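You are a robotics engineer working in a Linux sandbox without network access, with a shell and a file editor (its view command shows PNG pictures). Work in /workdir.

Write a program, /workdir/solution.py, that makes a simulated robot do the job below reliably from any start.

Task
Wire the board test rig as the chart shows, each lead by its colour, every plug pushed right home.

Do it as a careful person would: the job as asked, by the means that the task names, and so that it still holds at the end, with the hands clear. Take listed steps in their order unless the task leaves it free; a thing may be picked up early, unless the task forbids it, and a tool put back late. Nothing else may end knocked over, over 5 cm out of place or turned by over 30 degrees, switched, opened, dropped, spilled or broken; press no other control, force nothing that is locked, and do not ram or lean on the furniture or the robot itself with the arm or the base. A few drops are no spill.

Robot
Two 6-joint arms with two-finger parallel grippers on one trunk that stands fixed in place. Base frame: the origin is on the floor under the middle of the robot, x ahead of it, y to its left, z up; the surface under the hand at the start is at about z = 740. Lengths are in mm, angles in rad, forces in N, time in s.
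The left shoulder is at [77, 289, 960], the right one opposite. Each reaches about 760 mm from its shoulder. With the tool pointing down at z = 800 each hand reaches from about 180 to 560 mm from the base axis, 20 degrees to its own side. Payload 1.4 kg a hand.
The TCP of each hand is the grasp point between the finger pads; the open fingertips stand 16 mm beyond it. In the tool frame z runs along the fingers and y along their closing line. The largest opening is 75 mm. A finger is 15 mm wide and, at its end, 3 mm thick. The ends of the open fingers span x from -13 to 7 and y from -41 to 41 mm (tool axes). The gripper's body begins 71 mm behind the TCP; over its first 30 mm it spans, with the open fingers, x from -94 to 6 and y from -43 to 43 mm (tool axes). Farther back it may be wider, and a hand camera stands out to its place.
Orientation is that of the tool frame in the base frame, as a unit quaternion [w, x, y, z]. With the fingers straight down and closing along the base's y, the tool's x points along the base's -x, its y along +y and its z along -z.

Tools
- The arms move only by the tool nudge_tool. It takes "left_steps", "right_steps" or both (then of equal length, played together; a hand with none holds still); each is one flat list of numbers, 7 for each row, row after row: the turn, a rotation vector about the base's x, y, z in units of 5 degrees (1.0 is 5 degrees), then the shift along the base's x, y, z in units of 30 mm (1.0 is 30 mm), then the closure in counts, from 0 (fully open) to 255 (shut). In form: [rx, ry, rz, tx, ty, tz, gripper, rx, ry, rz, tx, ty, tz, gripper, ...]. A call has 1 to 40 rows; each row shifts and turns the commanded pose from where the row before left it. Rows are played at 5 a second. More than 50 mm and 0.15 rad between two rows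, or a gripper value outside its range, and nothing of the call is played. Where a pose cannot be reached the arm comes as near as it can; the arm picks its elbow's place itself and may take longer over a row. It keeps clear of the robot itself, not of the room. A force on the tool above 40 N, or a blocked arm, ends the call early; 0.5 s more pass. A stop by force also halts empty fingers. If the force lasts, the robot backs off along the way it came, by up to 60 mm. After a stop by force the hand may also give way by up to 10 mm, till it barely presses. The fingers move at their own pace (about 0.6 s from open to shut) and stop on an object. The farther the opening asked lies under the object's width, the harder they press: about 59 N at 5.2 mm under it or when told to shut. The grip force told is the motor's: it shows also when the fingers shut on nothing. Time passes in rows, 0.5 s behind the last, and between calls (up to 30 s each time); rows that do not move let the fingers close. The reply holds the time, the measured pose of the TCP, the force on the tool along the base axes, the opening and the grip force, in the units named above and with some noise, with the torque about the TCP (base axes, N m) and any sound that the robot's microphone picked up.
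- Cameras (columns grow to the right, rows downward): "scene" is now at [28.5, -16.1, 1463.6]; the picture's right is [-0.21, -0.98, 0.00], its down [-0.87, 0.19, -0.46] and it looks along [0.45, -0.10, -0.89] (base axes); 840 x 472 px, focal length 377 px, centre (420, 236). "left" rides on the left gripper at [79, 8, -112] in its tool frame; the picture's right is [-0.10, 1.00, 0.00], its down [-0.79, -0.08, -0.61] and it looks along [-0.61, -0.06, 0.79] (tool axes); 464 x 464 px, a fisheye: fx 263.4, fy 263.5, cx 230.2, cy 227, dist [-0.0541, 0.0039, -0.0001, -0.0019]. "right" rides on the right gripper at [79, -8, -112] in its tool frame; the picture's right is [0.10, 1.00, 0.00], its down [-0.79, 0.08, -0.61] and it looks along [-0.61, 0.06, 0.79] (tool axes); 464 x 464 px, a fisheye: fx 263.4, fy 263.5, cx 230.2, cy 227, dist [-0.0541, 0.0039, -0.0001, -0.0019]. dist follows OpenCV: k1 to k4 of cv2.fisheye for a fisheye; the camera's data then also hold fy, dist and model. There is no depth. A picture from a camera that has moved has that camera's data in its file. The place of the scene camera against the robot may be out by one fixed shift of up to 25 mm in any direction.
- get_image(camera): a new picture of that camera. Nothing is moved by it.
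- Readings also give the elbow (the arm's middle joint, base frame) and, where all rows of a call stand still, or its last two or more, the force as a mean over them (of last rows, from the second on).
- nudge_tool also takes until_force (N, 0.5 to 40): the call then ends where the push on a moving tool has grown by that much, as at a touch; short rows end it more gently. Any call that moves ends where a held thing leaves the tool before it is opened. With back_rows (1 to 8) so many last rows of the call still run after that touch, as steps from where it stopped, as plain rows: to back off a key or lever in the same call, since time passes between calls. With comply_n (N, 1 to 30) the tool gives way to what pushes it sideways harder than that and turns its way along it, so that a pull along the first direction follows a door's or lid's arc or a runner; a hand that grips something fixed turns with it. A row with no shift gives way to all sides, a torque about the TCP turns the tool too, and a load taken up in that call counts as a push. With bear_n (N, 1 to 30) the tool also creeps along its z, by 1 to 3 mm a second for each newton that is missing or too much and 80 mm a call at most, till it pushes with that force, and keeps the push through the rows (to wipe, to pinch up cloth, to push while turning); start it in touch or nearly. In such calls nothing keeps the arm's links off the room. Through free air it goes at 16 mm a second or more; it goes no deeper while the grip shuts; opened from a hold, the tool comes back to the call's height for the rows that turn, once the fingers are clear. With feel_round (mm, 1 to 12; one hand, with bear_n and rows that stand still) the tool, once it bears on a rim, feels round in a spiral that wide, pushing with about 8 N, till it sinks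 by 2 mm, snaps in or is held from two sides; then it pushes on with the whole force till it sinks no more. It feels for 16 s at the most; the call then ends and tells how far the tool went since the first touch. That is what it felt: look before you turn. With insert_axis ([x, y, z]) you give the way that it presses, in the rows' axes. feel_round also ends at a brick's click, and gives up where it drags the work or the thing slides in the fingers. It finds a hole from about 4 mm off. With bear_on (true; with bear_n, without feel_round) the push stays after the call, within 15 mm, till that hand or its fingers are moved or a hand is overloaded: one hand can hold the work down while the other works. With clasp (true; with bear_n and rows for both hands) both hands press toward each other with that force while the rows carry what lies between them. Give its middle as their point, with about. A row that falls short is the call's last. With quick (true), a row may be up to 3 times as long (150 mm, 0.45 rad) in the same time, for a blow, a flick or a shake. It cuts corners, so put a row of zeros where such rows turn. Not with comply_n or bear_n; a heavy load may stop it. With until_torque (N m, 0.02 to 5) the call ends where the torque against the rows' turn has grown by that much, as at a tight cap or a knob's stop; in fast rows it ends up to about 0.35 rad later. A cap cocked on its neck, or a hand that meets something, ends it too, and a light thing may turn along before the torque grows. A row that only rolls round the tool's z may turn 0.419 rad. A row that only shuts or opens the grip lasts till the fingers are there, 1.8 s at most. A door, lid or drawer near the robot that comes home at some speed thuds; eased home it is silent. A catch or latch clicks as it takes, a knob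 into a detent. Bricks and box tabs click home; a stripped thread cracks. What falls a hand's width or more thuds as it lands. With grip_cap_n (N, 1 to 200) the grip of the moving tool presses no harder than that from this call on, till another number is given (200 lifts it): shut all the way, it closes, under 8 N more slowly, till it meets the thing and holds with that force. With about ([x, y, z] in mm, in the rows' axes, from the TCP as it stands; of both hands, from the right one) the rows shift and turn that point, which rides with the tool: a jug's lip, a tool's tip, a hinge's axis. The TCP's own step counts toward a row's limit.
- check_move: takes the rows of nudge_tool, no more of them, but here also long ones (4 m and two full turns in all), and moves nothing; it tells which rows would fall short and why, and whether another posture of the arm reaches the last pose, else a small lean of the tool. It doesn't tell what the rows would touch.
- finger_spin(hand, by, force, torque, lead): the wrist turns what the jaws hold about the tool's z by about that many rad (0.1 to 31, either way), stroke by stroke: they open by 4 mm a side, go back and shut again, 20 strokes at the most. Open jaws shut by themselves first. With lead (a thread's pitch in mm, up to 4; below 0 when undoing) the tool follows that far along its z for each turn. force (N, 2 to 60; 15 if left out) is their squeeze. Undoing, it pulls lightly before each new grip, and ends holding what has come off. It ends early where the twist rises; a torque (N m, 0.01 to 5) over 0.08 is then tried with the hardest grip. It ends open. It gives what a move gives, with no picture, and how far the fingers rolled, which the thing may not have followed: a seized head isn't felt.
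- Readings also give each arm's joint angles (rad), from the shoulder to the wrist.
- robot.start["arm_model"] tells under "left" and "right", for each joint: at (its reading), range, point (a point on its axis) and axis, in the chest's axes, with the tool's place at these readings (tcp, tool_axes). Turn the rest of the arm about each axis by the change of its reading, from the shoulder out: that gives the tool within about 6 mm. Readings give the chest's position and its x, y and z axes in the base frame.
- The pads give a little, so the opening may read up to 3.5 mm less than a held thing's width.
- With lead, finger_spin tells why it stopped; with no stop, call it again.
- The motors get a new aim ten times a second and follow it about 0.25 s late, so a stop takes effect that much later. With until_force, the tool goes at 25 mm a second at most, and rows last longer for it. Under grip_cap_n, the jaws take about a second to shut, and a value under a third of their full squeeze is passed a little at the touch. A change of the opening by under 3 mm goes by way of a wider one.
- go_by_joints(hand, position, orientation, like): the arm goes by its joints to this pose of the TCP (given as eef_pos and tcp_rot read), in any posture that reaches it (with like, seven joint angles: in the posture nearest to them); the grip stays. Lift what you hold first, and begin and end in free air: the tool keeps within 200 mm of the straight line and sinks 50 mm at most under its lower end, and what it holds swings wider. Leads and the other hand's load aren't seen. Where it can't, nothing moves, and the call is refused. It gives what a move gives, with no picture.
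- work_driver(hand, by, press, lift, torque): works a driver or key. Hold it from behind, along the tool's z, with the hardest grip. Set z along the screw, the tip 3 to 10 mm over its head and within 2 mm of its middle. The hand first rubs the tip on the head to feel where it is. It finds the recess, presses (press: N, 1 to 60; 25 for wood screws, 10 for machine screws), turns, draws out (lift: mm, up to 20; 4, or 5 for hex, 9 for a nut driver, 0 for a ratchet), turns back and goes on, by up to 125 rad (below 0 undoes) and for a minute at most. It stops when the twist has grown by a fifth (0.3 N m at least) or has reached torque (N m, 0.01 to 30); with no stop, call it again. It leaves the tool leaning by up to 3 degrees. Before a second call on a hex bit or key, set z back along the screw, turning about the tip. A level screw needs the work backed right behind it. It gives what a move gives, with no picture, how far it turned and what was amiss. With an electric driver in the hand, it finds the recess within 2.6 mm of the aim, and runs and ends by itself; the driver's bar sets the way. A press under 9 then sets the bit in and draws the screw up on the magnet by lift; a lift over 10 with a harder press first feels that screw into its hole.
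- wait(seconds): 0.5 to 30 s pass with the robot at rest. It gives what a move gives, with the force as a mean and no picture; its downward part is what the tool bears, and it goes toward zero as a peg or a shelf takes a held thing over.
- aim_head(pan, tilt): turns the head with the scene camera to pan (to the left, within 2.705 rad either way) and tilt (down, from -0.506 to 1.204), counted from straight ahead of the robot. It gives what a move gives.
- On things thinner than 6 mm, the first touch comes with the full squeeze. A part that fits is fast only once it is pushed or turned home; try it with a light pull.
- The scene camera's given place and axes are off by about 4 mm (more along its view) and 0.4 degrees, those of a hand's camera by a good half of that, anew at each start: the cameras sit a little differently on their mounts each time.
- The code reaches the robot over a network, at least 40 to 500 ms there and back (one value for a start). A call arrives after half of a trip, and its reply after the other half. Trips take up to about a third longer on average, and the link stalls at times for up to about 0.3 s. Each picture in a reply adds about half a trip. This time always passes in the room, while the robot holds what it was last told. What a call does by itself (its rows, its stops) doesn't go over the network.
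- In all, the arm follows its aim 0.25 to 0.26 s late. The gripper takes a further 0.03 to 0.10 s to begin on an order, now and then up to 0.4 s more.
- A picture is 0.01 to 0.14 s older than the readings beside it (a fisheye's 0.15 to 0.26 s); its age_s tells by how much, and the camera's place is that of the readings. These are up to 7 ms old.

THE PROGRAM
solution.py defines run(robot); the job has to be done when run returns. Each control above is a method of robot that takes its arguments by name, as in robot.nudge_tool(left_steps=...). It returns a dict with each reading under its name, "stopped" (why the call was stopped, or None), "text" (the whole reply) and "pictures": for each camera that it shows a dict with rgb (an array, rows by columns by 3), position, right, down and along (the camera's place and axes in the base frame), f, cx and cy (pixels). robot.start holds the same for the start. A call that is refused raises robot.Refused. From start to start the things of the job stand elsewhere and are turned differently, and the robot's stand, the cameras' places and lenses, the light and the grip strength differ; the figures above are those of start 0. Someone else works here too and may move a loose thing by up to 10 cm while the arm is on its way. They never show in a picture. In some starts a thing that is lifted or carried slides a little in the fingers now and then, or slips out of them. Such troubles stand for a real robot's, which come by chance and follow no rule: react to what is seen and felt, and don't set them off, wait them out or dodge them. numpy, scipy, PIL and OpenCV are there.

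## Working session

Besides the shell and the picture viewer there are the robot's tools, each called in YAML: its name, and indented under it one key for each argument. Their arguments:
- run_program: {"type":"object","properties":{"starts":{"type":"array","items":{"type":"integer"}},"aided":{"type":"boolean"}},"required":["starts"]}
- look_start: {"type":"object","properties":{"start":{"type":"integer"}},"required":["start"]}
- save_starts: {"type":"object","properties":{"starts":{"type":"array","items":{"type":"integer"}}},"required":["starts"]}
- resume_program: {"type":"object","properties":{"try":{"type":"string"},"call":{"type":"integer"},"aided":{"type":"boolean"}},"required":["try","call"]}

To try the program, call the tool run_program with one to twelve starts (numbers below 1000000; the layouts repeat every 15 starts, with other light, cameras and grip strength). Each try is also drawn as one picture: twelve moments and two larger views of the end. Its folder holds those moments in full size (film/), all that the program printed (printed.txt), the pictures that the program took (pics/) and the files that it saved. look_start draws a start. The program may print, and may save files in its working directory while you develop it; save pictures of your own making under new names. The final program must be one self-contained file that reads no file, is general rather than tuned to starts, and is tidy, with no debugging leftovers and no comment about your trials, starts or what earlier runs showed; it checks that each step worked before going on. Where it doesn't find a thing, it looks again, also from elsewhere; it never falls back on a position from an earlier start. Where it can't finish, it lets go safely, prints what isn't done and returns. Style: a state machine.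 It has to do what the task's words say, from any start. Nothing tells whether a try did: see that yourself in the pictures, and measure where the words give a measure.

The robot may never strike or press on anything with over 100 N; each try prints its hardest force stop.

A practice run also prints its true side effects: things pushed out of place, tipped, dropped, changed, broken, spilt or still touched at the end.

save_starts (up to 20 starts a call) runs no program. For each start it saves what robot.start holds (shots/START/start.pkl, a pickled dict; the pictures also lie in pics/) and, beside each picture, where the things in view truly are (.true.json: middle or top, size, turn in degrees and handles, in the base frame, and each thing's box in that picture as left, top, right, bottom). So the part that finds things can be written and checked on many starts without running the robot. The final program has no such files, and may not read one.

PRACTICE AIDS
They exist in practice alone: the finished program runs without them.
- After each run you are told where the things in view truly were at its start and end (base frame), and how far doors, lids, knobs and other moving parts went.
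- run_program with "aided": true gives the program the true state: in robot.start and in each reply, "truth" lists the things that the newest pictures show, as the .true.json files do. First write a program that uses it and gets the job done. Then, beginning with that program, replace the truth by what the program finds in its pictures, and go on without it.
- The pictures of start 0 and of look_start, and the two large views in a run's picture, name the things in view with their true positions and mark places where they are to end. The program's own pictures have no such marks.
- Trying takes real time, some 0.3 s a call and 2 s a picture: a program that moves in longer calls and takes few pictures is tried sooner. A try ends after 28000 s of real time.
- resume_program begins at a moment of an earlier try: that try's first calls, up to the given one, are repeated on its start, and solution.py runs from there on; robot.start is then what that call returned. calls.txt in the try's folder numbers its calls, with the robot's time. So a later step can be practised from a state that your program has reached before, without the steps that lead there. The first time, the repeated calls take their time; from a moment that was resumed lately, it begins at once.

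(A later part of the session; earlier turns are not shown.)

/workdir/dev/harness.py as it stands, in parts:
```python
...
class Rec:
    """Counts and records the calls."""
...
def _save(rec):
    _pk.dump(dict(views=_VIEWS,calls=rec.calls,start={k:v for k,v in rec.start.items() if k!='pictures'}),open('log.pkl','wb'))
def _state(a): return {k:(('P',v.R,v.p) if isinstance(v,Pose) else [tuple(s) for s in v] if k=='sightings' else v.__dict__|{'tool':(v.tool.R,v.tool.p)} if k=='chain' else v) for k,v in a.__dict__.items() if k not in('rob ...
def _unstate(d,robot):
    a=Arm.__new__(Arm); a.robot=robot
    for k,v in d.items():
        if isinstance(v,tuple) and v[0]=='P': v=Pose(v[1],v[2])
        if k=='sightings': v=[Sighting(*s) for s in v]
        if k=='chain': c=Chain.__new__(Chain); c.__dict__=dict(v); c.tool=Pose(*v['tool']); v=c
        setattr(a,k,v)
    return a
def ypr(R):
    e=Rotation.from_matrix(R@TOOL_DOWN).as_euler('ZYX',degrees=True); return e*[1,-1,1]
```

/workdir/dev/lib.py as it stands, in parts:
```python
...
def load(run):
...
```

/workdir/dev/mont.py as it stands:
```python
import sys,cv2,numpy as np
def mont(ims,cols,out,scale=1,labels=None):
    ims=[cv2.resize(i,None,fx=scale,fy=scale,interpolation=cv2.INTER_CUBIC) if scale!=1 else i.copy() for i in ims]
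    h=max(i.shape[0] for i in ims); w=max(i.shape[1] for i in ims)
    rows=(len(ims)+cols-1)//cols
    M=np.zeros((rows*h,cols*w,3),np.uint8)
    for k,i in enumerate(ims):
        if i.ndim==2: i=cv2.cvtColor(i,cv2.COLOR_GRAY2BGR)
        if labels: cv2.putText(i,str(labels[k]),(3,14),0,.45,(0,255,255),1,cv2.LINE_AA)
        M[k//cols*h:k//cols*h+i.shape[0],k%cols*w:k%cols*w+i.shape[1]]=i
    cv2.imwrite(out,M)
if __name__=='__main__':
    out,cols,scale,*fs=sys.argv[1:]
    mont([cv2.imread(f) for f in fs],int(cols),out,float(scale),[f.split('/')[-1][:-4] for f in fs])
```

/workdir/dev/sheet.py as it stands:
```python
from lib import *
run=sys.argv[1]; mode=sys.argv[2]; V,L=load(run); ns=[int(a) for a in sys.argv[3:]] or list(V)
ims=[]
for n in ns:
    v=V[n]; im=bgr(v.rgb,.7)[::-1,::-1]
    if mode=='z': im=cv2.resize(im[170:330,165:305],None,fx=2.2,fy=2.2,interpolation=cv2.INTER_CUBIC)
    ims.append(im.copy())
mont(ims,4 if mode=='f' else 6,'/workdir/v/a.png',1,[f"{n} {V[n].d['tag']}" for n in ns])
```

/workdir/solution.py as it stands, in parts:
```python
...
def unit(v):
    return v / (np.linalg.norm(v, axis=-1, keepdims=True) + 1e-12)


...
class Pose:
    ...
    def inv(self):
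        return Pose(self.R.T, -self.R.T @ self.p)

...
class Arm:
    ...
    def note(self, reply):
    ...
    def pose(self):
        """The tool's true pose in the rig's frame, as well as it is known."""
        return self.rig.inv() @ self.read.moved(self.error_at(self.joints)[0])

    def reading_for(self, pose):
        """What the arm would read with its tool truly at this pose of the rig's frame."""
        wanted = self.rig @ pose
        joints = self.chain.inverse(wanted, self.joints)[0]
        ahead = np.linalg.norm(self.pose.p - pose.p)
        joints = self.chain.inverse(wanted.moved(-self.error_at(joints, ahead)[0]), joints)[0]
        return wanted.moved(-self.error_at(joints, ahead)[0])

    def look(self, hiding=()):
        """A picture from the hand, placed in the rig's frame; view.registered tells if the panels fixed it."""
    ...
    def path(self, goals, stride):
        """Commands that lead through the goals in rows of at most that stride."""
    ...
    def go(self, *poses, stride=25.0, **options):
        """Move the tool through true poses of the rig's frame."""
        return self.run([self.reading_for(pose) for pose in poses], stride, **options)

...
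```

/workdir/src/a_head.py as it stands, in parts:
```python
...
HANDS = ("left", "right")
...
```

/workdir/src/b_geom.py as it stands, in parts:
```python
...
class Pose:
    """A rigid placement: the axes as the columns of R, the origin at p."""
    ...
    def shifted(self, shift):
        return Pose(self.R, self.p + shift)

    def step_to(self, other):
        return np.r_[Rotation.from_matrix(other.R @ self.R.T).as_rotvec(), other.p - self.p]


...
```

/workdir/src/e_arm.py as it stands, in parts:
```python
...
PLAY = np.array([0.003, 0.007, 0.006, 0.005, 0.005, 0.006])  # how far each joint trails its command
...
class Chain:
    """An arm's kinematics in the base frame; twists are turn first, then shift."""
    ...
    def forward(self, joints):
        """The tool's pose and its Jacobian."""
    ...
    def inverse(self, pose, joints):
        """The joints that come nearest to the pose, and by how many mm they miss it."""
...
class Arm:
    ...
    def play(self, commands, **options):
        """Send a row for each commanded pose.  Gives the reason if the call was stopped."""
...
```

View /workdir/start0/pics/000_scene.png

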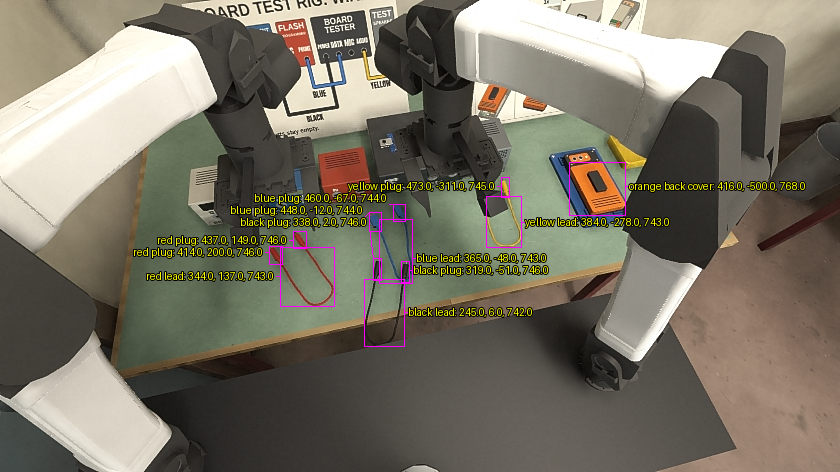

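```bash
cd /workdir/dev && cat > k1.py <<'E'
from lib import *
V,L=load('007_start0')
st=L['start']
ch={h:Chain(st['arm_model'][h],Pose(np.array(st['chest axes']).T,st['chest position'])) for h in HANDS}
calls={c[0]:c for c in L['calls']}
for n in (24,53,82,112,51,80,110):
    v=V[n]; h=v.d['hand']; r=calls[n-1][3]
    q=v.d['joints']; qc=ch[h].inverse(Pose(*v.d['cmd']),q)[0]
    J=ch[h].forward(q)[1]
    w=np.r_[r[h+'_wrist_torque'],np.array(r[h+'_wrist_force'])/1000]
    tau=J.T@w
    print(n,'dq mrad',1000*(qc-q),'tau',-tau,'k',-tau/(qc-q), r[h+'_wrist_force'],r[h+'_wrist_torque'])
print(calls[111][3]['text']); print(calls[113][3]['text'])
print(st['arm_model']['left'])
E
python3 k1.py
```

```text
24 dq mrad [0. 0. 0. 0. 0. 0.] tau [ 0.19 -0.01  0.19  0.11 -0.05 -0.01] k [ inf -inf  inf  inf -inf -inf] [0.8, -0.4, -0.2] [0.03, 0.06, -0.01]
53 dq mrad [ -1.17  -5.52  13.17 -12.77  -4.98  -6.58] tau [-0.95 -0.64 -2.44 -1.64  0.22 -0.01] k [ 807.95  115.79 -185.37  128.21  -44.26    0.82] [-8.7, -1.5, 0.5] [0.01, 0.0, -0.07]
82 dq mrad [ -6.81  23.35 -14.46 -51.68  12.15   0.4 ] tau [-0.87  0.01 -2.59 -2.16  0.19  0.06] k [128.15   0.43 179.45  41.71  15.78 144.95] [-10.4, -3.6, 3.3] [0.03, -0.19, -0.11]
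112 dq mrad [0. 0. 0. 0. 0. 0.] tau [ 0.   -0.29 -0.5  -0.32  0.01  0.02] k [ inf -inf -inf -inf  inf  inf] [-1.0, 0.3, -0.1] [0.01, 0.07, 0.0]
51 dq mrad [  1.43  -9.64  20.98 -15.44  -0.59  -3.6 ] tau [-0.29 -0.17 -0.51 -0.32  0.09 -0.02] k [-204.61   17.71  -24.16   20.66 -160.71    5.69] [-1.7, -0.1, 0.0] [0.02, 0.01, -0.01]
80 dq mrad [ 2.35 11.39 -5.78 -3.19  2.78  3.37] tau [-0.02 -0.05 -1.06 -0.81  0.    0.06] k [ -8.11  -4.01 182.8  254.84   0.89  18.66] [-3.6, -2.0, 1.2] [0.04, -0.04, -0.01]
110 dq mrad [ -2.77  11.08 -10.65   3.09   0.41   0.46] tau [-0.27 -0.25 -0.92 -0.56  0.08 -0.05] k [  98.84  -22.6    86.09 -180.48  196.95  -98.37] [-2.9, 0.1, 0.4] [-0.01, -0.05, 0.05]
time_s: 152.1
left_eef_pos: [485.2, 175.0, 785.2]
left_tcp_rot: [0.218, 0.018, 0.976, 0.006]
left_wrist_force: [-1.0, 0.3, -0.1]
left_wrist_torque: [0.01, 0.07, 0.0]
left_finger_gap: 10.0
left_grip_force: 58.8
left_joint angles: [0.314, 0.651, 0.0, 1.787, 0.284, 1.707, 0.248]
left_elbow: [230.9, 244.9, 1170.0]
right_eef_pos: [291.2, -399.1, 1001.2]
right_tcp_rot: [0.166, 0.041, 0.985, 0.026]
right_wrist_force: [-0.3, 0.7, 0.5]
right_wrist_torque: [0.01, -0.03, -0.01]
right_finger_gap: 30.0
right_grip_force: 0.1
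right_joint angles: [-0.464, -0.183, 0.0, 1.899, 1.14, 1.389, -0.356]
right_elbow: [35.2, -287.1, 1220.1]
left joints allow a turn about the tool's z of: [2.269, -1.745]
chest position: [0.0, 0.0, 960.0]
chest axes: [[1.0, 0.0, 0.0], [0.0, 1.0, 0.0], [0.0, 0.0, 1.0]]
head pan, tilt: [-0.213, 1.087]
stops so far: 1, the hardest at 40 N
stopped in row 12 (left hand): the force on the tool changed by as much as was asked; the commanded pose now lies on the row's line, as far along as the tool got
time_s: 167.0
left_eef_pos: [482.8, 177.8, 791.3]
left_tcp_rot: [0.084, 0.032, 0.996, 0.02]
left_wrist_force: [-9.9, -0.9, 11.0]
left_mean force: [-14.69, 2.11, 8.03]
left_wrist_torque: [0.22, -0.51, -0.07]
left_finger_gap: 10.0
left_grip_force: 59.1
left_joint angles: [0.29, 0.833, 0.0, 1.395, 0.763, 1.651, 0.22]
left_elbow: [266.0, 238.0, 1137.9]
right_eef_pos: [291.2, -399.1, 1001.2]
right_tcp_rot: [0.166, 0.041, 0.985, 0.026]
right_wrist_force: [0.2, 0.8, -0.3]
right_mean force: [0.07, 0.13, -0.03]
right_wrist_torque: [-0.02, -0.01, 0.03]
right_finger_gap: 30.0
right_grip_force: 0.0
right_joint angles: [-0.464, -0.183, 0.0, 1.899, 1.14, 1.389, -0.356]
right_elbow: [35.2, -287.1, 1220.1]
left joints allow a turn about the tool's z of: [2.269, -1.745]
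the left tool went since the first touch: [-6.3, 0.8, 8.9]
chest position: [-0.4, 0.0, 960.0]
chest axes: [[1.0, 0.0, 0.0005], [0.0, 1.0, 0.0], [-0.0005, 0.0, 1.0]]
head pan, tilt: [-0.213, 1.087]
stops so far: 1, the hardest at 40 N
{'at': [0.57125, 0.32847, 0.0, 1.4104, 1.39207, 1.57027, 0.56845], 'range': [[-2.58309, 3.01942], [-1.53589, 2.05949], [0.0, 0.0], [0.03491, 3.05433], [-1.53589, 1.53589], [0.03491, 3.10669], [-2.05949, 2.05949]], 'point': [[60.0, 300.0, -40.9], [76.8, 289.2, 0.0], [76.8, 289.2, 0.0], [148.5, 243.1, 249.9], [360.1, 107.1, 268.1], [394.0, 85.3, 194.5], [361.1, 106.4, 158.8]], 'axis': [[0.0, 0.0, -1.0], [0.5408, 0.8412, 0.0], [0.0, 0.0, 0.0], [0.5408, 0.8412, 0.0], [0.5408, 0.8412, 0.0], [0.8411, -0.5407, 0.0107], [-0.0087, 0.0062, 0.9999]], 'slides': [False, False, False, False, False, False, False], 'tcp': [318.2, 105.7, 27.4], 'tool_axes': [[-1.0, 0.0029, -0.0087], [0.003, 1.0, -0.0062], [0.0087, -0.0062, -0.9999]]}/workdir/dev/k1.py:12: RuntimeWarning: divide by zero encountered in divide
  print(n,'dq mrad',1000*(qc-q),'tau',-tau,'k',-tau/(qc-q), r[h+'_wrist_force'],r[h+'_wrist_torque'])
```

```bash
cd /workdir/dev && python3 sheet.py 007_start0 f 93 98 102 104 106 110 112 114
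```

```text
(no output)
```

View /workdir/v/a.png

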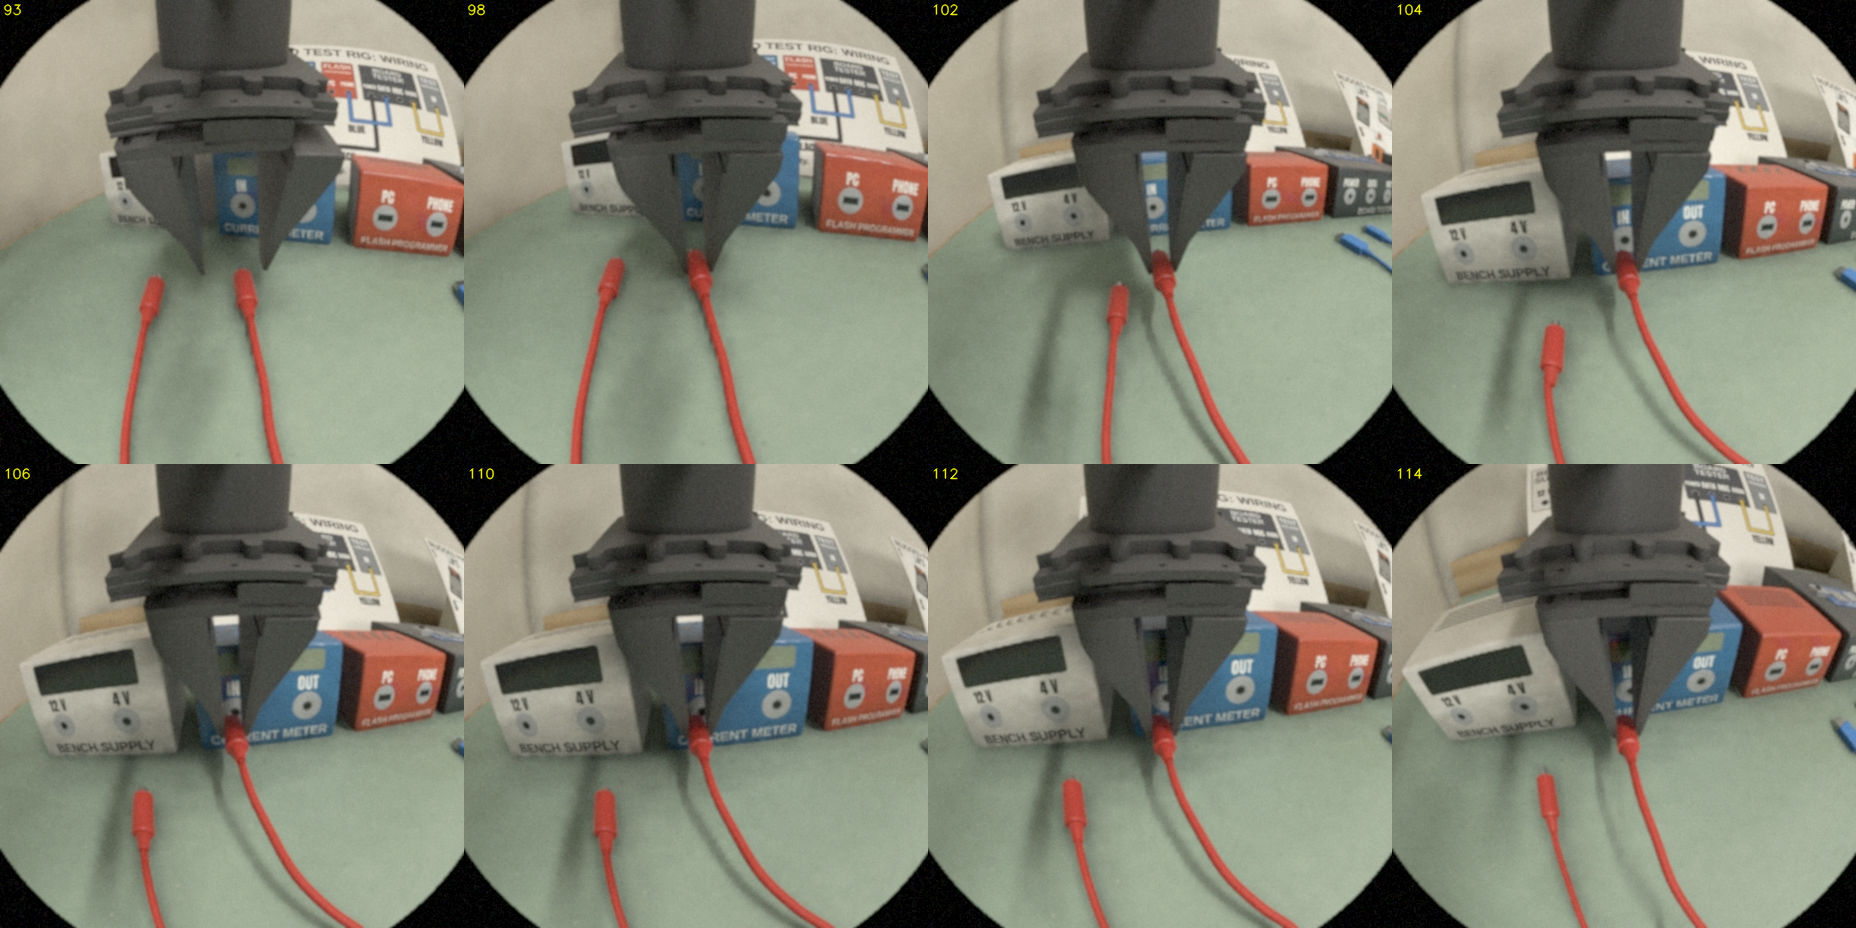

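```bash
cd /workdir && cat > dev/e2.py <<'E'
def run(robot):
    n,S,hold=_pk.load(open('/workdir/runs/007_start0/ck106.pkl','rb')) if _os.path.exists('/workdir/runs/007_start0/ck106.pkl') else _pk.loads(CK)
    rec=Rec(robot,n); a=_unstate(S['left'],rec); hold=Pose(*hold)
    a.note(rec.wait(seconds=.5))
    # centre the hold
    ax=unit(hold.R[:,0]*[1,0,1]); hold=Pose(np.array([ax,-Y,np.cross(ax,-Y)]).T,hold.p*[1,0,1])
    if hold.R[2,2]>0: hold=Pose(hold.R@np.diag([1,-1,-1]),hold.p)
    print('hold',hold.R,hold.p)
    K=np.array([80,80,80,15,15,15.])*1000
    def aim(pose,F):
        q=a.chain.inverse(pose,a.joints)[0]; p,J=a.chain.forward(q)
        r=(p@hold)([10,0,0])-p.p
        return a.chain.forward(q+J.T@np.r_[np.cross(r,F),F]/K)[0]
    def rep(tag):
        r=rec.wait(seconds=.6); a.note(r); v=a.look()
        q=a.joints; qc=a.chain.inverse(a.command,q)[0]; J=a.chain.forward(q)[1]
        f=np.array(r['left_mean force']); tau=-J.T@np.r_[r['left_wrist_torque'],f/1000]
        print(tag,v.n,'tip',(a.pose@hold)([10,0,0]),ypr(a.pose.R),'dq',(1000*(qc-q)).round(),'tau',tau,'f',f)
    at=lambda x,y,z: Pose(np.eye(3),[x-10,y,z])@hold.inv()
    try:
        a.go(at(-8,168+8,28),stride=3); rep('free')
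        a.go(at(-2,168+8,28),stride=2); rep('near')
        base=a.reading_for(at(1,168+8,28))
        for F in (0,2,4,6,8,10,12,14,10,6,2):
            a.run([aim(base,F*X)],3); rep(F)
        for F in ([8,2,0],[8,-2,0],[8,0,2],[8,0,-2],[8,0,0]):
            a.run([aim(base,np.array(F))],3); rep(F)
        a.run([base],3);a.go(at(-8,168,28),stride=3); rep('free')
    finally: _save(rec)
E
cat > dev/mk.sh <<'E'
#!/bin/bash
# usage: mk.sh experiment [checkpoint]
cd /workdir
cat src/*.py dev/harness.py > solution.py
if [ -n "$2" ]; then python3 -c "
import base64,sys
print('import base64; CK=base64.b64decode(%r)'%base64.b64encode(open('$2','rb').read()))" >> solution.py; fi
cat dev/$1.py >> solution.py
python3 -m py_compile solution.py
E
chmod +x dev/mk.sh; dev/mk.sh e2 runs/007_start0/ck106.pkl; sed -n 100,110p runs/007_start0/calls.txt | cut -c1-150
```

```text
100 141.1 s get_image
101 142.5 s nudge_tool
102 142.6 s get_image
103 144.7 s nudge_tool
104 144.8 s get_image
105 146.6 s nudge_tool
106 146.6 s get_image
107 147.7 s nudge_tool
108 147.8 s get_image
109 148.6 s nudge_tool
110 148.7 s get_image
```

resume_program:
  try: "007_start0"
  call: 106
  aided: true

```text
start 0: the program ran to its end; ended at 217 s after 59 calls; force stops 1, the hardest at 40 N; side effects: rig red lead b is still touched; picture: runs/008_start0/film.png
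truly, at the start (base frame, mm): red lead middle [344.0, 137.0, 743.0]; red plug middle [414.0, 200.0, 746.0], turned -66.0 degrees; red plug middle [437.0, 149.0, 746.0], turned -66.0 degrees; black lead middle [245.0, 6.0, 742.0]; black plug middle [338.0, 2.0, 746.0], turned -109.0 degrees; black plug middle [319.0, -51.0, 746.0], turned -110.0 degrees; blue lead middle [365.0, -48.0, 743.0]; blue plug middle [448.0, -12.0, 744.0], turned -77.0 degrees; blue plug middle [460.0, -67.0, 744.0], turned -77.0 degrees; yellow lead middle [384.0, -278.0, 743.0]; yellow plug middle [476.0, -255.0, 745.0], turned -93.0 degrees; yellow plug middle [473.0, -311.0, 745.0], turned -93.0 degrees; orange back cover middle [416.0, -500.0, 768.0], turned -90.0 degrees
truly, at the end (base frame, mm): red lead middle [389.0, 187.0, 749.0]; red plug middle [457.0, 236.0, 746.0], turned -81.0 degrees; red plug middle [491.0, 182.0, 765.0], turned -89.0 degrees; black lead middle [245.0, 6.0, 742.0]; black plug middle [338.0, 2.0, 746.0], turned -110.0 degrees; black plug middle [319.0, -51.0, 746.0], turned -110.0 degrees; blue lead middle [365.0, -48.0, 743.0]; blue plug middle [448.0, -12.0, 744.0], turned -77.0 degrees; blue plug middle [460.0, -67.0, 744.0], turned -77.0 degrees; yellow lead middle [384.0, -278.0, 743.0]; yellow plug middle [476.0, -255.0, 745.0], turned -93.0 degrees; yellow plug middle [473.0, -311.0, 745.0], turned -93.0 degrees; orange back cover middle [416.0, -500.0, 768.0], turned -90.0 degrees; rugged phone middle [435.0, -500.0, 759.0], turned -90.0 degrees; wiring chart middle [806.0, 64.0, 873.0], turned -89.0 degrees; burnt port board middle [365.0, -640.0, 756.0], turned -90.0 degrees
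0.29] dq [ -7.   5. -14. -40.   3.   2.] tau [-0.4  -0.42 -0.87 -0.52  0.14 -0.03] f [-2.34 -0.31 -0.09]
4 122 tip [ -2.66 174.83  29.38] [-0.59 26.85  0.36] dq [ -9.  -2. -18. -77.   8.   3.] tau [-0.35 -0.48 -1.34 -0.81  0.1  -0.01] f [-3.83  0.24  0.27]
6 125 tip [ -2.56 174.85  29.47] [-0.43 26.86  0.12] dq [ -11.   -5.  -28. -107.   16.    2.] tau [-0.6  -0.98 -1.95 -1.13  0.23 -0.05] f [-5.   -0.08 -0.45]
8 128 tip [ -2.52 174.93  29.62] [-0.32 26.79 -0.14] dq [ -11.   -8.  -36. -139.   27.    2.] tau [-0.57 -1.43 -2.77 -1.59  0.27 -0.05] f [-6.8   0.53 -0.76]
10 131 tip [ -5.83 174.83  28.37] [-0.43 25.79 -0.2 ] dq [ 0.  1. -2. 22. -0. -0.] tau [-0.26 -0.03  0.15  0.07  0.15 -0.01] f [ 0.56 -0.67 -0.16]
12 134 tip [ -2.3  175.42  29.97] [-0.14 26.29 -0.08] dq [ -14.  -22.  -40. -218.   39.    3.] tau [-1.18 -1.41 -4.33 -2.81  0.47 -0.03] f [-12.55   0.7    1.69]
14 137 tip [ -2.32 175.44  29.94] [-0.15 26.25  0.  ] dq [ -16.  -27.  -47. -251.   45.    1.] tau [-1.34 -1.8  -5.   -3.19  0.48  0.02] f [-14.14   0.81   1.37]
10 140 tip [ -2.33 175.41  29.67] [-0.37 26.26  0.2 ] dq [ -12.  -19.  -29. -189.   31.    4.] tau [-1.26 -0.45 -2.65 -1.94  0.41  0.  ] f [-8.77 -0.5   2.74]
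6 143 tip [ -2.42 175.36  29.01] [-0.43 26.29  0.25] dq [  -8.  -12.  -13. -126.   19.    3.] tau [-0.57 -0.71 -2.55 -1.71  0.21  0.04] f [-7.51  0.81  1.51]
2 146 tip [ -2.56 175.34  27.9 ] [-0.48 26.44  0.2 ] dq [ -3.  -4.   0. -56.   8.   4.] tau [-0.54 -0.49 -1.66 -1.08  0.23  0.  ] f [-4.98  0.21  0.84]
[8, 2, 0] 149 tip [ -2.31 175.42  27.78] [-0.33 26.17 -0.01] dq [ -18.  -17.  -20. -143.   53.    1.] tau [-1.69 -0.82 -2.48 -1.66  0.68 -0.08] f [-7.68 -1.74  1.16]
[8, -2, 0] 152 tip [ -2.34 175.37  27.69] [-0.54 26.07  0.06] dq [   2.  -22.  -21. -166.    6.   11.] tau [-0.41 -1.08 -2.76 -1.84  0.14  0.05] f [-7.16  1.02  0.89]
[8, 0, 2] 155 tip [ -2.37 175.34  27.79] [-0.48 26.11  0.23] dq [  -9.  -29.  -28. -170.   30.    5.] tau [-0.84 -1.6  -3.36 -2.07  0.35  0.02] f [-8.43  0.44 -0.17]
[8, 0, -2] 158 tip [ -2.4  175.36  27.35] [-0.5  26.13  0.21] dq [  -9.  -10.  -14. -139.   26.    4.] tau [-0.91 -0.2  -2.05 -1.54  0.28 -0.01] f [-7.07 -0.21  2.63]
[8, 0, 0] 161 tip [ -2.45 175.43  27.37] [-0.46 26.05  0.2 ] dq [ -10.  -21.  -19. -157.   26.    5.] tau [-0.79 -1.31 -3.34 -2.12  0.31  0.01] f [-9.04  0.69  0.69]
free 165 tip [ -2.63 174.29  25.74] [ 0.11 27.6   0.36] dq [  8. -13.   6.  11.  -0.  10.] tau [ 0.13 -0.22  0.23  0.18 -0.01  0.01] f [ 1.49 -0.08 -0.92]
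```

```bash
cd /workdir && cat runs/008_start0/printed.txt | cut -c1-220; cd dev; python3 - <<'E'
from lib import *
V,L=load('008_start0')
for c in L['calls']:
    if c[3].get('stopped'): print(c[0],c[3]['stopped'])
print([ (c[0],len(c[2].get('left_steps',[]))//7) for c in L['calls'] if c[1]=='nudge_tool'])
E
python3 sheet.py 008_start0 z 110 113 116 122 128 131 137 146 161 165
```

```text
hold [[-0.89  0.   -0.46]
 [ 0.    1.    0.  ]
 [ 0.46  0.   -0.89]] [-5.87 -0.   19.43]
free 110 tip [ -9.93 175.52  26.31] [-0.11 27.01  0.39] dq [-5.  1. -4. -3. -5. -4.] tau [-0.28  0.04  0.51  0.34  0.12 -0.08] f [ 1.45 -1.17 -0.6 ]
near 113 tip [ -4.47 175.01  30.46] [-0.4  27.49  0.22] dq [ -6.  12. -12.   1.  -5.   2.] tau [-0.18 -0.16 -0.51 -0.34  0.03 -0.03] f [-1.53 -0.09  0.27]
0 116 tip [ -2.72 174.66  29.28] [-0.44 27.26  0.29] dq [ -6.  10. -11.  -3.  -5.  -1.] tau [-0.16 -0.23 -0.8  -0.46  0.02 -0.  ] f [-2.48  0.29  0.24]
2 119 tip [ -2.62 174.79  29.32] [-0.6  27.05  0.29] dq [ -7.   5. -14. -40.   3.   2.] tau [-0.4  -0.42 -0.87 -0.52  0.14 -0.03] f [-2.34 -0.31 -0.09]
4 122 tip [ -2.66 174.83  29.38] [-0.59 26.85  0.36] dq [ -9.  -2. -18. -77.   8.   3.] tau [-0.35 -0.48 -1.34 -0.81  0.1  -0.01] f [-3.83  0.24  0.27]
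6 125 tip [ -2.56 174.85  29.47] [-0.43 26.86  0.12] dq [ -11.   -5.  -28. -107.   16.    2.] tau [-0.6  -0.98 -1.95 -1.13  0.23 -0.05] f [-5.   -0.08 -0.45]
8 128 tip [ -2.52 174.93  29.62] [-0.32 26.79 -0.14] dq [ -11.   -8.  -36. -139.   27.    2.] tau [-0.57 -1.43 -2.77 -1.59  0.27 -0.05] f [-6.8   0.53 -0.76]
10 131 tip [ -5.83 174.83  28.37] [-0.43 25.79 -0.2 ] dq [ 0.  1. -2. 22. -0. -0.] tau [-0.26 -0.03  0.15  0.07  0.15 -0.01] f [ 0.56 -0.67 -0.16]
12 134 tip [ -2.3  175.42  29.97] [-0.14 26.29 -0.08] dq [ -14.  -22.  -40. -218.   39.    3.] tau [-1.18 -1.41 -4.33 -2.81  0.47 -0.03] f [-12.55   0.7    1.69]
14 137 tip [ -2.32 175.44  29.94] [-0.15 26.25  0.  ] dq [ -16.  -27.  -47. -251.   45.    1.] tau [-1.34 -1.8  -5.   -3.19  0.48  0.02] f [-14.14   0.81   1.37]
10 140 tip [ -2.33 175.41  29.67] [-0.37 26.26  0.2 ] dq [ -12.  -19.  -29. -189.   31.    4.] tau [-1.26 -0.45 -2.65 -1.94  0.41  0.  ] f [-8.77 -0.5   2.74]
6 143 tip [ -2.42 175.36  29.01] [-0.43 26.29  0.25] dq [  -8.  -12.  -13. -126.   19.    3.] tau [-0.57 -0.71 -2.55 -1.71  0.21  0.04] f [-7.51  0.81  1.51]
2 146 tip [ -2.56 175.34  27.9 ] [-0.48 26.44  0.2 ] dq [ -3.  -4.   0. -56.   8.   4.] tau [-0.54 -0.49 -1.66 -1.08  0.23  0.  ] f [-4.98  0.21  0.84]
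[8, 2, 0] 149 tip [ -2.31 175.42  27.78] [-0.33 26.17 -0.01] dq [ -18.  -17.  -20. -143.   53.    1.] tau [-1.69 -0.82 -2.48 -1.66  0.68 -0.08] f [-7.68 -1.74  1.16]
[8, -2, 0] 152 tip [ -2.34 175.37  27.69] [-0.54 26.07  0.06] dq [   2.  -22.  -21. -166.    6.   11.] tau [-0.41 -1.08 -2.76 -1.84  0.14  0.05] f [-7.16  1.02  0.89]
[8, 0, 2] 155 tip [ -2.37 175.34  27.79] [-0.48 26.11  0.23] dq [  -9.  -29.  -28. -170.   30.    5.] tau [-0.84 -1.6  -3.36 -2.07  0.35  0.02] f [-8.43  0.44 -0.17]
[8, 0, -2] 158 tip [ -2.4  175.36  27.35] [-0.5  26.13  0.21] dq [  -9.  -10.  -14. -139.   26.    4.] tau [-0.91 -0.2  -2.05 -1.54  0.28 -0.01] f [-7.07 -0.21  2.63]
[8, 0, 0] 161 tip [ -2.45 175.43  27.37] [-0.46 26.05  0.2 ] dq [ -10.  -21.  -19. -157.   26.    5.] tau [-0.79 -1.31 -3.34 -2.12  0.31  0.01] f [-9.04  0.69  0.69]
free 165 tip [ -2.63 174.29  25.74] [ 0.11 27.6   0.36] dq [  8. -13.   6.  11.  -0.  10.] tau [ 0.13 -0.22  0.23  0.18 -0.01  0.01] f [ 1.49 -0.08 -0.92]
129 stopped in row 5 (left hand): the arm was blocked; the commanded pose is now the measured one
[(108, 2), (111, 3), (114, 1), (117, 5), (120, 5), (123, 5), (126, 5), (129, 5), (132, 31), (135, 5), (138, 10), (141, 10), (144, 10), (147, 14), (150, 8), (153, 5), (156, 8), (159, 4), (162, 19), (163, 4)]
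```

View /workdir/v/a.png

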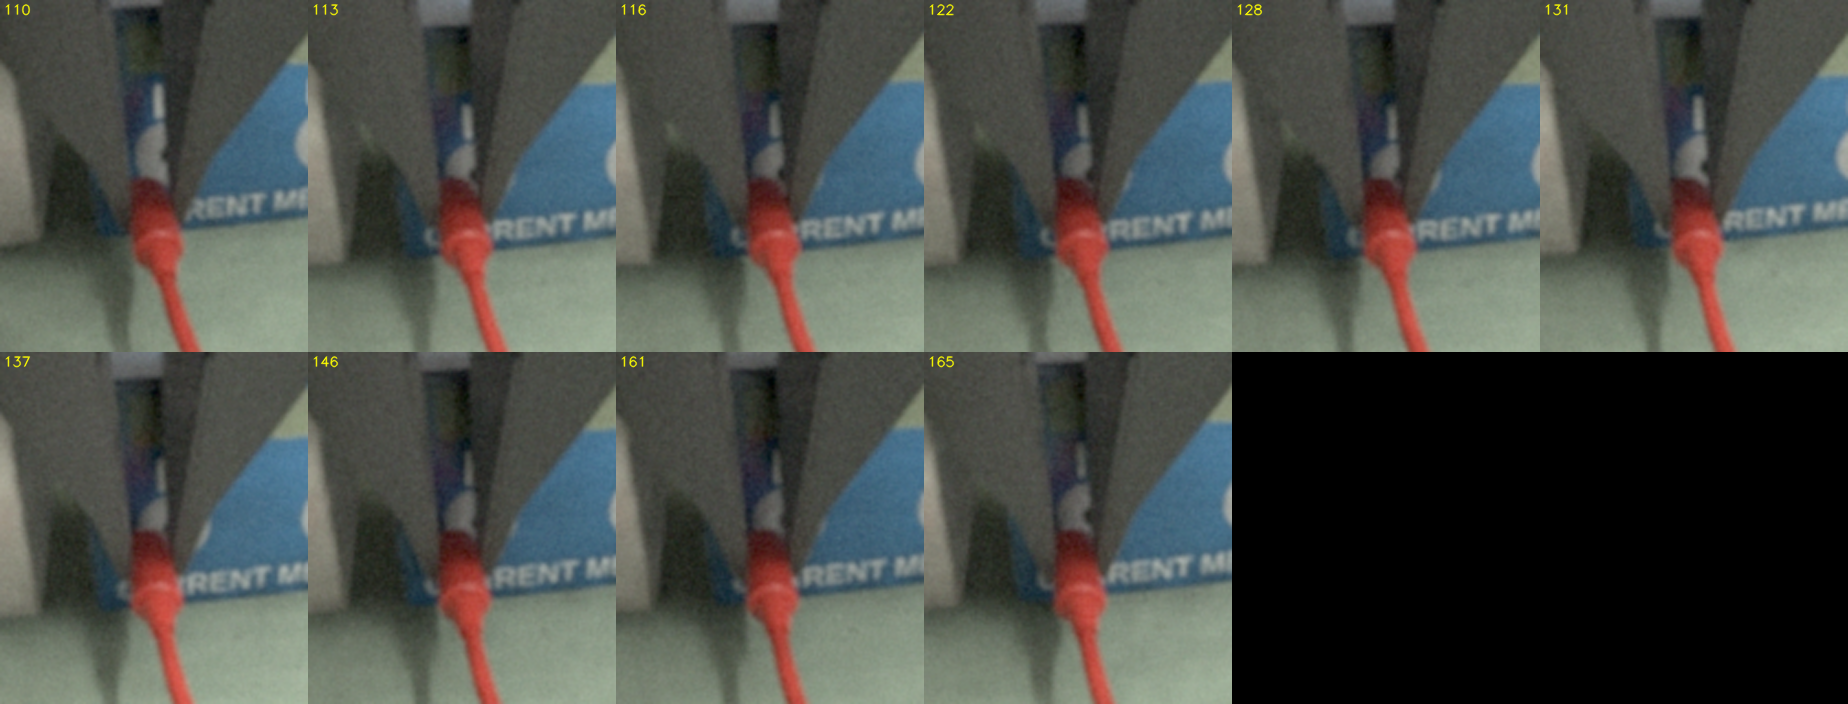

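```bash
cd /workdir && cat > dev/e3.py <<'E'
def run(robot):
    n,S,hold=_pk.loads(CK)
    rec=Rec(robot,n); a=_unstate(S['left'],rec); hold=Pose(*hold)
    a.note(rec.wait(seconds=.5))
    rng=np.random.default_rng(1)
    try:
        base=a.command.shifted([-12,0,0]); a.run([base],3)
        for name,amp in [('none',[0]*4),('c1',[1,-1]*3+[0]),('c1.5',[1.5,-1.5]*3+[0]),('c2.2',[2.2,-2.2]*3+[0]),('dec',[3,-2.7,2.4,-2.1,1.8,-1.5,1.2,-.9,.6,0]),('slow',[2,2,-1.7,-1.7,1.4,1.4,-1.1,-1.1,.8,.8,0])]:
            E=[];D=[]
            for k in range(12):
                goal=base.shifted(rng.uniform(-3,3,3))
                q=a.chain.inverse(goal,a.joints)[0]
                a.play([a.chain.forward(q+s*PLAY*[1,1,-1,1,1,1])[0] for s in amp])
                E.append(goal.step_to(a.read)[3:]); D.append(1000*(a.joints-q))
            print(name,'mean',np.mean(E,0),'sd',np.std(E,0),'joint mean',np.mean(D,0).round(1),'sd',np.std(D,0).round(1))
    finally: _save(rec)
E
dev/mk.sh e3 runs/007_start0/ck106.pkl
```

```text
(no output)
```

resume_program:
  try: "007_start0"
  call: 106

```text
start 0: the program ran to its end; ended at 302 s after 74 calls; force stops 0; side effects: rig red lead b is still touched; picture: runs/009_start0/film.png
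truly, at the start (base frame, mm): red lead middle [344.0, 137.0, 743.0]; red plug middle [414.0, 200.0, 746.0], turned -66.0 degrees; red plug middle [437.0, 149.0, 746.0], turned -66.0 degrees; black lead middle [245.0, 6.0, 742.0]; black plug middle [338.0, 2.0, 746.0], turned -109.0 degrees; black plug middle [319.0, -51.0, 746.0], turned -110.0 degrees; blue lead middle [365.0, -48.0, 743.0]; blue plug middle [448.0, -12.0, 744.0], turned -77.0 degrees; blue plug middle [460.0, -67.0, 744.0], turned -77.0 degrees; yellow lead middle [384.0, -278.0, 743.0]; yellow plug middle [476.0, -255.0, 745.0], turned -93.0 degrees; yellow plug middle [473.0, -311.0, 745.0], turned -93.0 degrees; orange back cover middle [416.0, -500.0, 768.0], turned -90.0 degrees
truly, at the end (base frame, mm): red lead middle [378.0, 191.0, 750.0]; red plug middle [453.0, 232.0, 746.0], turned -83.0 degrees; red plug middle [476.0, 180.0, 768.0], turned -90.0 degrees; black lead middle [245.0, 6.0, 742.0]; black plug middle [338.0, 2.0, 746.0], turned -110.0 degrees; black plug middle [319.0, -51.0, 746.0], turned -110.0 degrees; blue lead middle [365.0, -48.0, 743.0]; blue plug middle [448.0, -12.0, 744.0], turned -77.0 degrees; blue plug middle [460.0, -67.0, 744.0], turned -77.0 degrees; yellow lead middle [384.0, -278.0, 743.0]; yellow plug middle [476.0, -255.0, 745.0], turned -93.0 degrees; yellow plug middle [473.0, -311.0, 745.0], turned -93.0 degrees; orange back cover middle [416.0, -500.0, 768.0], turned -90.0 degrees; rugged phone middle [435.0, -500.0, 759.0], turned -90.0 degrees; wiring chart middle [806.0, 64.0, 873.0], turned -89.0 degrees; burnt port board middle [365.0, -640.0, 756.0], turned -90.0 degrees
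none mean [-2.32  0.4  -0.58] sd [0.92 0.73 1.68] joint mean [-0.6 -3.3  6.6  1.1 -4.8 -4.2] sd [2.1 5.4 4.  3.1 2.2 2.8]
c1 mean [-1.33 -0.43  0.44] sd [0.69 0.67 1.03] joint mean [ 2.  -3.8  3.8  1.  -1.3 -6.1] sd [2.1 2.2 2.2 3.2 2.5 2.7]
c1.5 mean [-1.76 -0.4   0.15] sd [0.55 0.5  0.52] joint mean [ 2.  -4.2  5.8 -0.6 -2.8 -9.2] sd [1.6 1.5 1.8 3.3 2.4 1.6]
c2.2 mean [-2.16 -1.18  0.34] sd [0.52 0.4  0.36] joint mean [ 4.2 -5.2  6.7 -0.6 -2.1 -7.9] sd [1.6 1.5 1.9 2.8 2.6 2.6]
dec mean [-2.12 -1.04 -0.49] sd [0.4  0.25 0.56] joint mean [ 4.3 -2.9  7.  -2.7 -0.4 -5.7] sd [0.8 1.2 2.  3.  1.9 1.4]
slow mean [-1.53 -1.32 -0.74] sd [0.52 0.59 0.4 ] joint mean [ 4.  -0.5  4.  -1.9 -0.8 -2.8] sd [1.3 1.5 2.6 2.3 2.4 1.4]
```

```bash
cd /workdir && cat > dev/e4.py <<'E'
def run(robot):
    n,S,hold=_pk.loads(CK)
    rec=Rec(robot,n); a=_unstate(S['left'],rec); hold=Pose(*hold)
    a.note(rec.wait(seconds=.5))
    ax=unit(hold.R[:,0]*[1,0,1]); hold=Pose(np.array([ax,Y,np.cross(ax,Y)]).T,hold.p*[1,0,1])
    tipf=hold@Pose(np.eye(3),[10,0,0])
    K=np.array([80,80,80,10,10,10.])*1000
    D=PLAY*[1,1,-1,1,1,1]
    def aim(pose,F,d=0):
        q=a.chain.inverse(pose,a.joints)[0]; p,J=a.chain.forward(q)
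        r=(p@tipf).p-p.p
        return a.chain.forward(q+J.T@np.r_[np.cross(r,F),F]/K+d*D)[0]
    tip=lambda: (a.pose@tipf).p-[0,168,28]
    def settle(base):
        a.play([aim(base,0*X,s) for s in [3,-2.7,2.4,-2.1,1.8,-1.5,1.2,-.9,.6,0]])
    try:
        base=a.reading_for(Pose(np.eye(3),[-7,168,28])@tipf.inv())
        for dy,dz in [(0,0),(1,0),(-1,0),(0,1),(0,-1),(2,0),(-2,0),(0,2),(0,-2),(0,3),(0,-3),(3,0),(-3,0)]:
            want=np.array([-6.5,dy,dz])
            for k in range(4):
                a.run([base],4); settle(base); a.look(); e=tip()-want; base=base.shifted(-e)
                if np.abs(e[1:]).max()<.35 and abs(e[0])<1: break
            t0=tip()
            rows=[aim(base.shifted(X*(i+1)*.7),0*X,1.8*(-1)**i) for i in range(8)]
            a.play(rows+[aim(base.shifted(5.6*X),0*X)]); a.look(); t1=tip()
            rows=[aim(base.shifted(7*X),X*(i+1)*.5,1.8*(-1)**i) for i in range(6)]
            s=a.play(rows+[aim(base.shifted(7*X),3*X)]); v=a.look(); t2=tip()
            print((dy,dz),k,'stand',t0,'touch',t1,'3N',t2,v.n,s or '')
            if t2[0]>-1.2:
                _pk.dump((rec.n,{'left':_state(a)},(hold.R,hold.p),(base.R,base.p)),open(f'ck{rec.n}.pkl','wb'))
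            a.play([aim(base.shifted(7*X),f*X) for f in (2,1,0)])
            a.run([base.shifted(-5*X)],3)
            if tip()[0]>-3:
                print('stuck',tip()); 
                for f in (1,2,3,4,6,8):
                    a.play([aim(base,-f*X,s) for s in (2,-2,2,0)]); 
                    if tip()[0]<-3: print('free at',f); break
    finally: _save(rec)
E
dev/mk.sh e4 runs/007_start0/ck106.pkl
```

```text
(no output)
```

resume_program:
  try: "007_start0"
  call: 106

```text
start 0: the program ran to its end; ended at 403 s after 211 calls; force stops 0; side effects: rig red lead b is still touched; picture: runs/010_start0/film.png
truly, at the start (base frame, mm): red lead middle [344.0, 137.0, 743.0]; red plug middle [414.0, 200.0, 746.0], turned -66.0 degrees; red plug middle [437.0, 149.0, 746.0], turned -66.0 degrees; black lead middle [245.0, 6.0, 742.0]; black plug middle [338.0, 2.0, 746.0], turned -109.0 degrees; black plug middle [319.0, -51.0, 746.0], turned -110.0 degrees; blue lead middle [365.0, -48.0, 743.0]; blue plug middle [448.0, -12.0, 744.0], turned -77.0 degrees; blue plug middle [460.0, -67.0, 744.0], turned -77.0 degrees; yellow lead middle [384.0, -278.0, 743.0]; yellow plug middle [476.0, -255.0, 745.0], turned -93.0 degrees; yellow plug middle [473.0, -311.0, 745.0], turned -93.0 degrees; orange back cover middle [416.0, -500.0, 768.0], turned -90.0 degrees
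truly, at the end (base frame, mm): red lead middle [387.0, 188.0, 749.0]; red plug middle [460.0, 238.0, 746.0], turned -79.0 degrees; red plug middle [485.0, 175.0, 767.0], turned -90.0 degrees; black lead middle [245.0, 6.0, 742.0]; black plug middle [338.0, 2.0, 746.0], turned -110.0 degrees; black plug middle [319.0, -51.0, 746.0], turned -110.0 degrees; blue lead middle [365.0, -48.0, 743.0]; blue plug middle [448.0, -12.0, 744.0], turned -77.0 degrees; blue plug middle [460.0, -67.0, 744.0], turned -77.0 degrees; yellow lead middle [384.0, -278.0, 743.0]; yellow plug middle [476.0, -255.0, 745.0], turned -93.0 degrees; yellow plug middle [473.0, -311.0, 745.0], turned -93.0 degrees; orange back cover middle [416.0, -500.0, 768.0], turned -90.0 degrees; rugged phone middle [435.0, -500.0, 759.0], turned -90.0 degrees; wiring chart middle [806.0, 64.0, 873.0], turned -89.0 degrees; burnt port board middle [365.0, -640.0, 756.0], turned -90.0 degrees
(0, 0) 1 stand [-7.09 -0.27 -0.2 ] touch [-2.68 -0.81 -1.87] 3N [-2.5  -0.92 -2.23] 117 
(1, 0) 3 stand [-5.19  0.03  0.58] touch [-2.6   1.89 -0.73] 3N [-2.35  1.77 -1.72] 135 
(-1, 0) 3 stand [-7.18 -1.03 -0.22] touch [-2.61 -0.88 -1.54] 3N [-2.27 -1.07 -1.64] 153 
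(0, 1) 2 stand [-6.75 -0.02  0.69] touch [-2.51 -1.13  2.11] 3N [-0.13 -1.08  2.07] 168 
(0, -1) 3 stand [-7.86  0.69 -2.6 ] touch [-2.22 -1.16 -0.42] 3N [-1.91 -1.15 -0.46] 186 
(2, 0) 1 stand [-7.32  1.93 -0.22] touch [-2.76  1.41  0.68] 3N [-0.42 -0.92  1.23] 198 
(-2, 0) 3 stand [-5.65 -2.78  0.88] touch [-2.68 -1.01  0.99] 3N [-0.33 -1.06  0.96] 216 
(0, 2) 3 stand [-6.45  0.71  2.35] touch [-2.34 -1.03  2.58] 3N [-0.41 -1.08  1.47] 234 
(0, -2) 3 stand [-4.81 -1.19 -1.09] touch [-2.5  -0.27 -1.61] 3N [-2.34 -0.62 -3.02] 252 
(0, 3) 2 stand [-6.72 -0.2   3.17] touch [-2.39  0.93  2.52] 3N [-1.05 -1.02  1.1 ] 267 
(0, -3) 2 stand [-6.77  0.13 -3.04] touch [-2.62 -0.79 -1.88] 3N [-2.1  -0.91 -1.64] 282 
(3, 0) 2 stand [-6.32  3.11 -0.22] touch [-2.67  2.54 -0.06] 3N [-2.42  2.33 -0.88] 297 
(-3, 0) 3 stand [-5.79 -2.79  0.36] touch [-2.28 -3.44  1.13] 3N [-0.74 -1.06  0.63] 315
```

```bash
cd /workdir && cat > dev/e5.py <<'E'
def run(robot):
    n,S,hold,base=_pk.loads(CK)
    rec=Rec(robot,n); a=_unstate(S['left'],rec); hold=Pose(*hold); base=Pose(*base)
    a.note(rec.wait(seconds=.5))
    tipf=hold@Pose(np.eye(3),[10,0,0])
    K=np.array([80,80,80,10,10,10.])*1000
    D=PLAY*[1,1,-1,1,1,1]
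    def aim(pose,F,d=0):
        q=a.chain.inverse(pose,a.joints)[0]; p,J=a.chain.forward(q)
        r=(p@tipf).p-p.p
        return a.chain.forward(q+J.T@np.r_[np.cross(r,F),F]/K+d*D)[0]
    tip=lambda: (a.pose@tipf).p-[0,168,28]
    def extra(): return [l for l in a.reply['text'].split('\n') if not l.startswith(('left','right','chest','head','time','stops'))]
    try:
        R0=a.read.R; p0=(a.read@tipf).p; F0=3
        for F in (4,5,6,7,8,9,10,12,14,16,18,10,4,0,-2,-4,-6,-8,-10):
            x=(a.read@tipf).p[0]
            goal=Pose(R0,np.r_[x,p0[1:]]-R0@tipf.p)
            n_=max(2,int(abs(F-F0)*1.5))
            s=a.play([aim(goal,X*(F0+(F-F0)*(i+1)/n_),1.5*(-1)**i) for i in range(n_)]+[aim(goal,F*X)]); F0=F
            v=a.look(); print(F,v.n,tip(),ypr(a.pose.R),a.force,extra())
            if tip()[0]<-4: break
    finally: _save(rec)
E
dev/mk.sh e5 runs/010_start0/ck234.pkl
```

```text
(no output)
```

resume_program:
  try: "010_start0"
  call: 234

```text
start 0: the program crashed; ended at 314 s after 18 calls; force stops 0; side effects: rig red lead b is still touched; picture: runs/011_start0/film.png
truly, at the start (base frame, mm): red lead middle [344.0, 137.0, 743.0]; red plug middle [414.0, 200.0, 746.0], turned -66.0 degrees; red plug middle [437.0, 149.0, 746.0], turned -66.0 degrees; black lead middle [245.0, 6.0, 742.0]; black plug middle [338.0, 2.0, 746.0], turned -109.0 degrees; black plug middle [319.0, -51.0, 746.0], turned -110.0 degrees; blue lead middle [365.0, -48.0, 743.0]; blue plug middle [448.0, -12.0, 744.0], turned -77.0 degrees; blue plug middle [460.0, -67.0, 744.0], turned -77.0 degrees; yellow lead middle [384.0, -278.0, 743.0]; yellow plug middle [476.0, -255.0, 745.0], turned -93.0 degrees; yellow plug middle [473.0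, -311.0, 745.0], turned -93.0 degrees; orange back cover middle [416.0, -500.0, 768.0], turned -90.0 degrees
truly, at the end (base frame, mm): red lead middle [392.0, 185.0, 751.0]; red plug middle [459.0, 238.0, 746.0], turned -79.0 degrees; red plug middle [494.0, 175.0, 770.0], turned -91.0 degrees; black lead middle [245.0, 6.0, 742.0]; black plug middle [338.0, 2.0, 746.0], turned -110.0 degrees; black plug middle [319.0, -51.0, 746.0], turned -110.0 degrees; blue lead middle [365.0, -48.0, 743.0]; blue plug middle [448.0, -12.0, 744.0], turned -77.0 degrees; blue plug middle [460.0, -67.0, 744.0], turned -77.0 degrees; yellow lead middle [384.0, -278.0, 743.0]; yellow plug middle [476.0, -255.0, 745.0], turned -93.0 degrees; yellow plug middle [473.0, -311.0, 745.0], turned -93.0 degrees; orange back cover middle [416.0, -500.0, 768.0], turned -90.0 degrees; rugged phone middle [435.0, -500.0, 759.0], turned -90.0 degrees; wiring chart middle [806.0, 64.0, 873.0], turned -89.0 degrees; burnt port board middle [365.0, -640.0, 756.0], turned -90.0 degrees
4 237 [-0.29 -1.06  1.49] [-0.96 26.63  0.99] [-2.6 -0.2 -1.4] []
5 239 [ 0.18 -1.06  1.43] [-1.03 27.03  0.97] [-4.   0.9 -2.1] []
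6 241 [ 0.77 -1.09  1.47] [-0.91 26.87  0.93] [-8.9  2.9 -1.8] []
7 243 [ 1.21 -1.02  1.48] [-1.26 26.83  1.22] [-6.7  1.7 -1.7] []
8 245 [ 1.25 -1.09  1.49] [-1.21 26.83  1.24] [-16.8   3.6  -0.8] []
9 247 [ 1.26 -1.05  1.49] [-0.97 26.81  1.23] [-8.9  0.2  0. ] []
10 249 [ 1.19 -1.12  1.49] [-0.92 26.69  1.27] [-16.    3.6  -0.9] []
12 251 [ 0.43 -1.07  1.42] [-0.99 26.    1.31] [ 1.1 -1.5 -0.8] ['stopped in row 4 (left hand): the arm was blocked (hand on something outside); the commanded pose is now the measured one']
Traceback (most recent call last):
  File "solution.py", line 546, in run
    s=a.play([aim(goal,X*(F0+(F-F0)*(i+1)/n_),1.5*(-1)**i) for i in range(n_)]+[aim(goal,F*X)]); F0=F
  File "solution.py", line 454, in play
    reply = self.robot.nudge_tool(**{self.hand + "_steps": [float(v) for v in rows]}, **options)
  File "solution.py", line 500, in call
    r=getattr(s._r,name)(**kw); s.n+=1; s.t=r.get('time_s',s.t); s.truth=r.get('truth',s.truth)
Refused: row 1 steps farther than a row can; nothing moved
```

```bash
cd /workdir/dev && python3 sheet.py 011_start0 z 237 241 245 249 251; ls ../runs/011_start0/film
```

```text
00_147s.png
01_155s.png
02_173s.png
03_182s.png
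04_192s.png
05_203s.png
06_228s.png
07_241s.png
08_255s.png
09_271s.png
10_301s.png
11_314s.png
```

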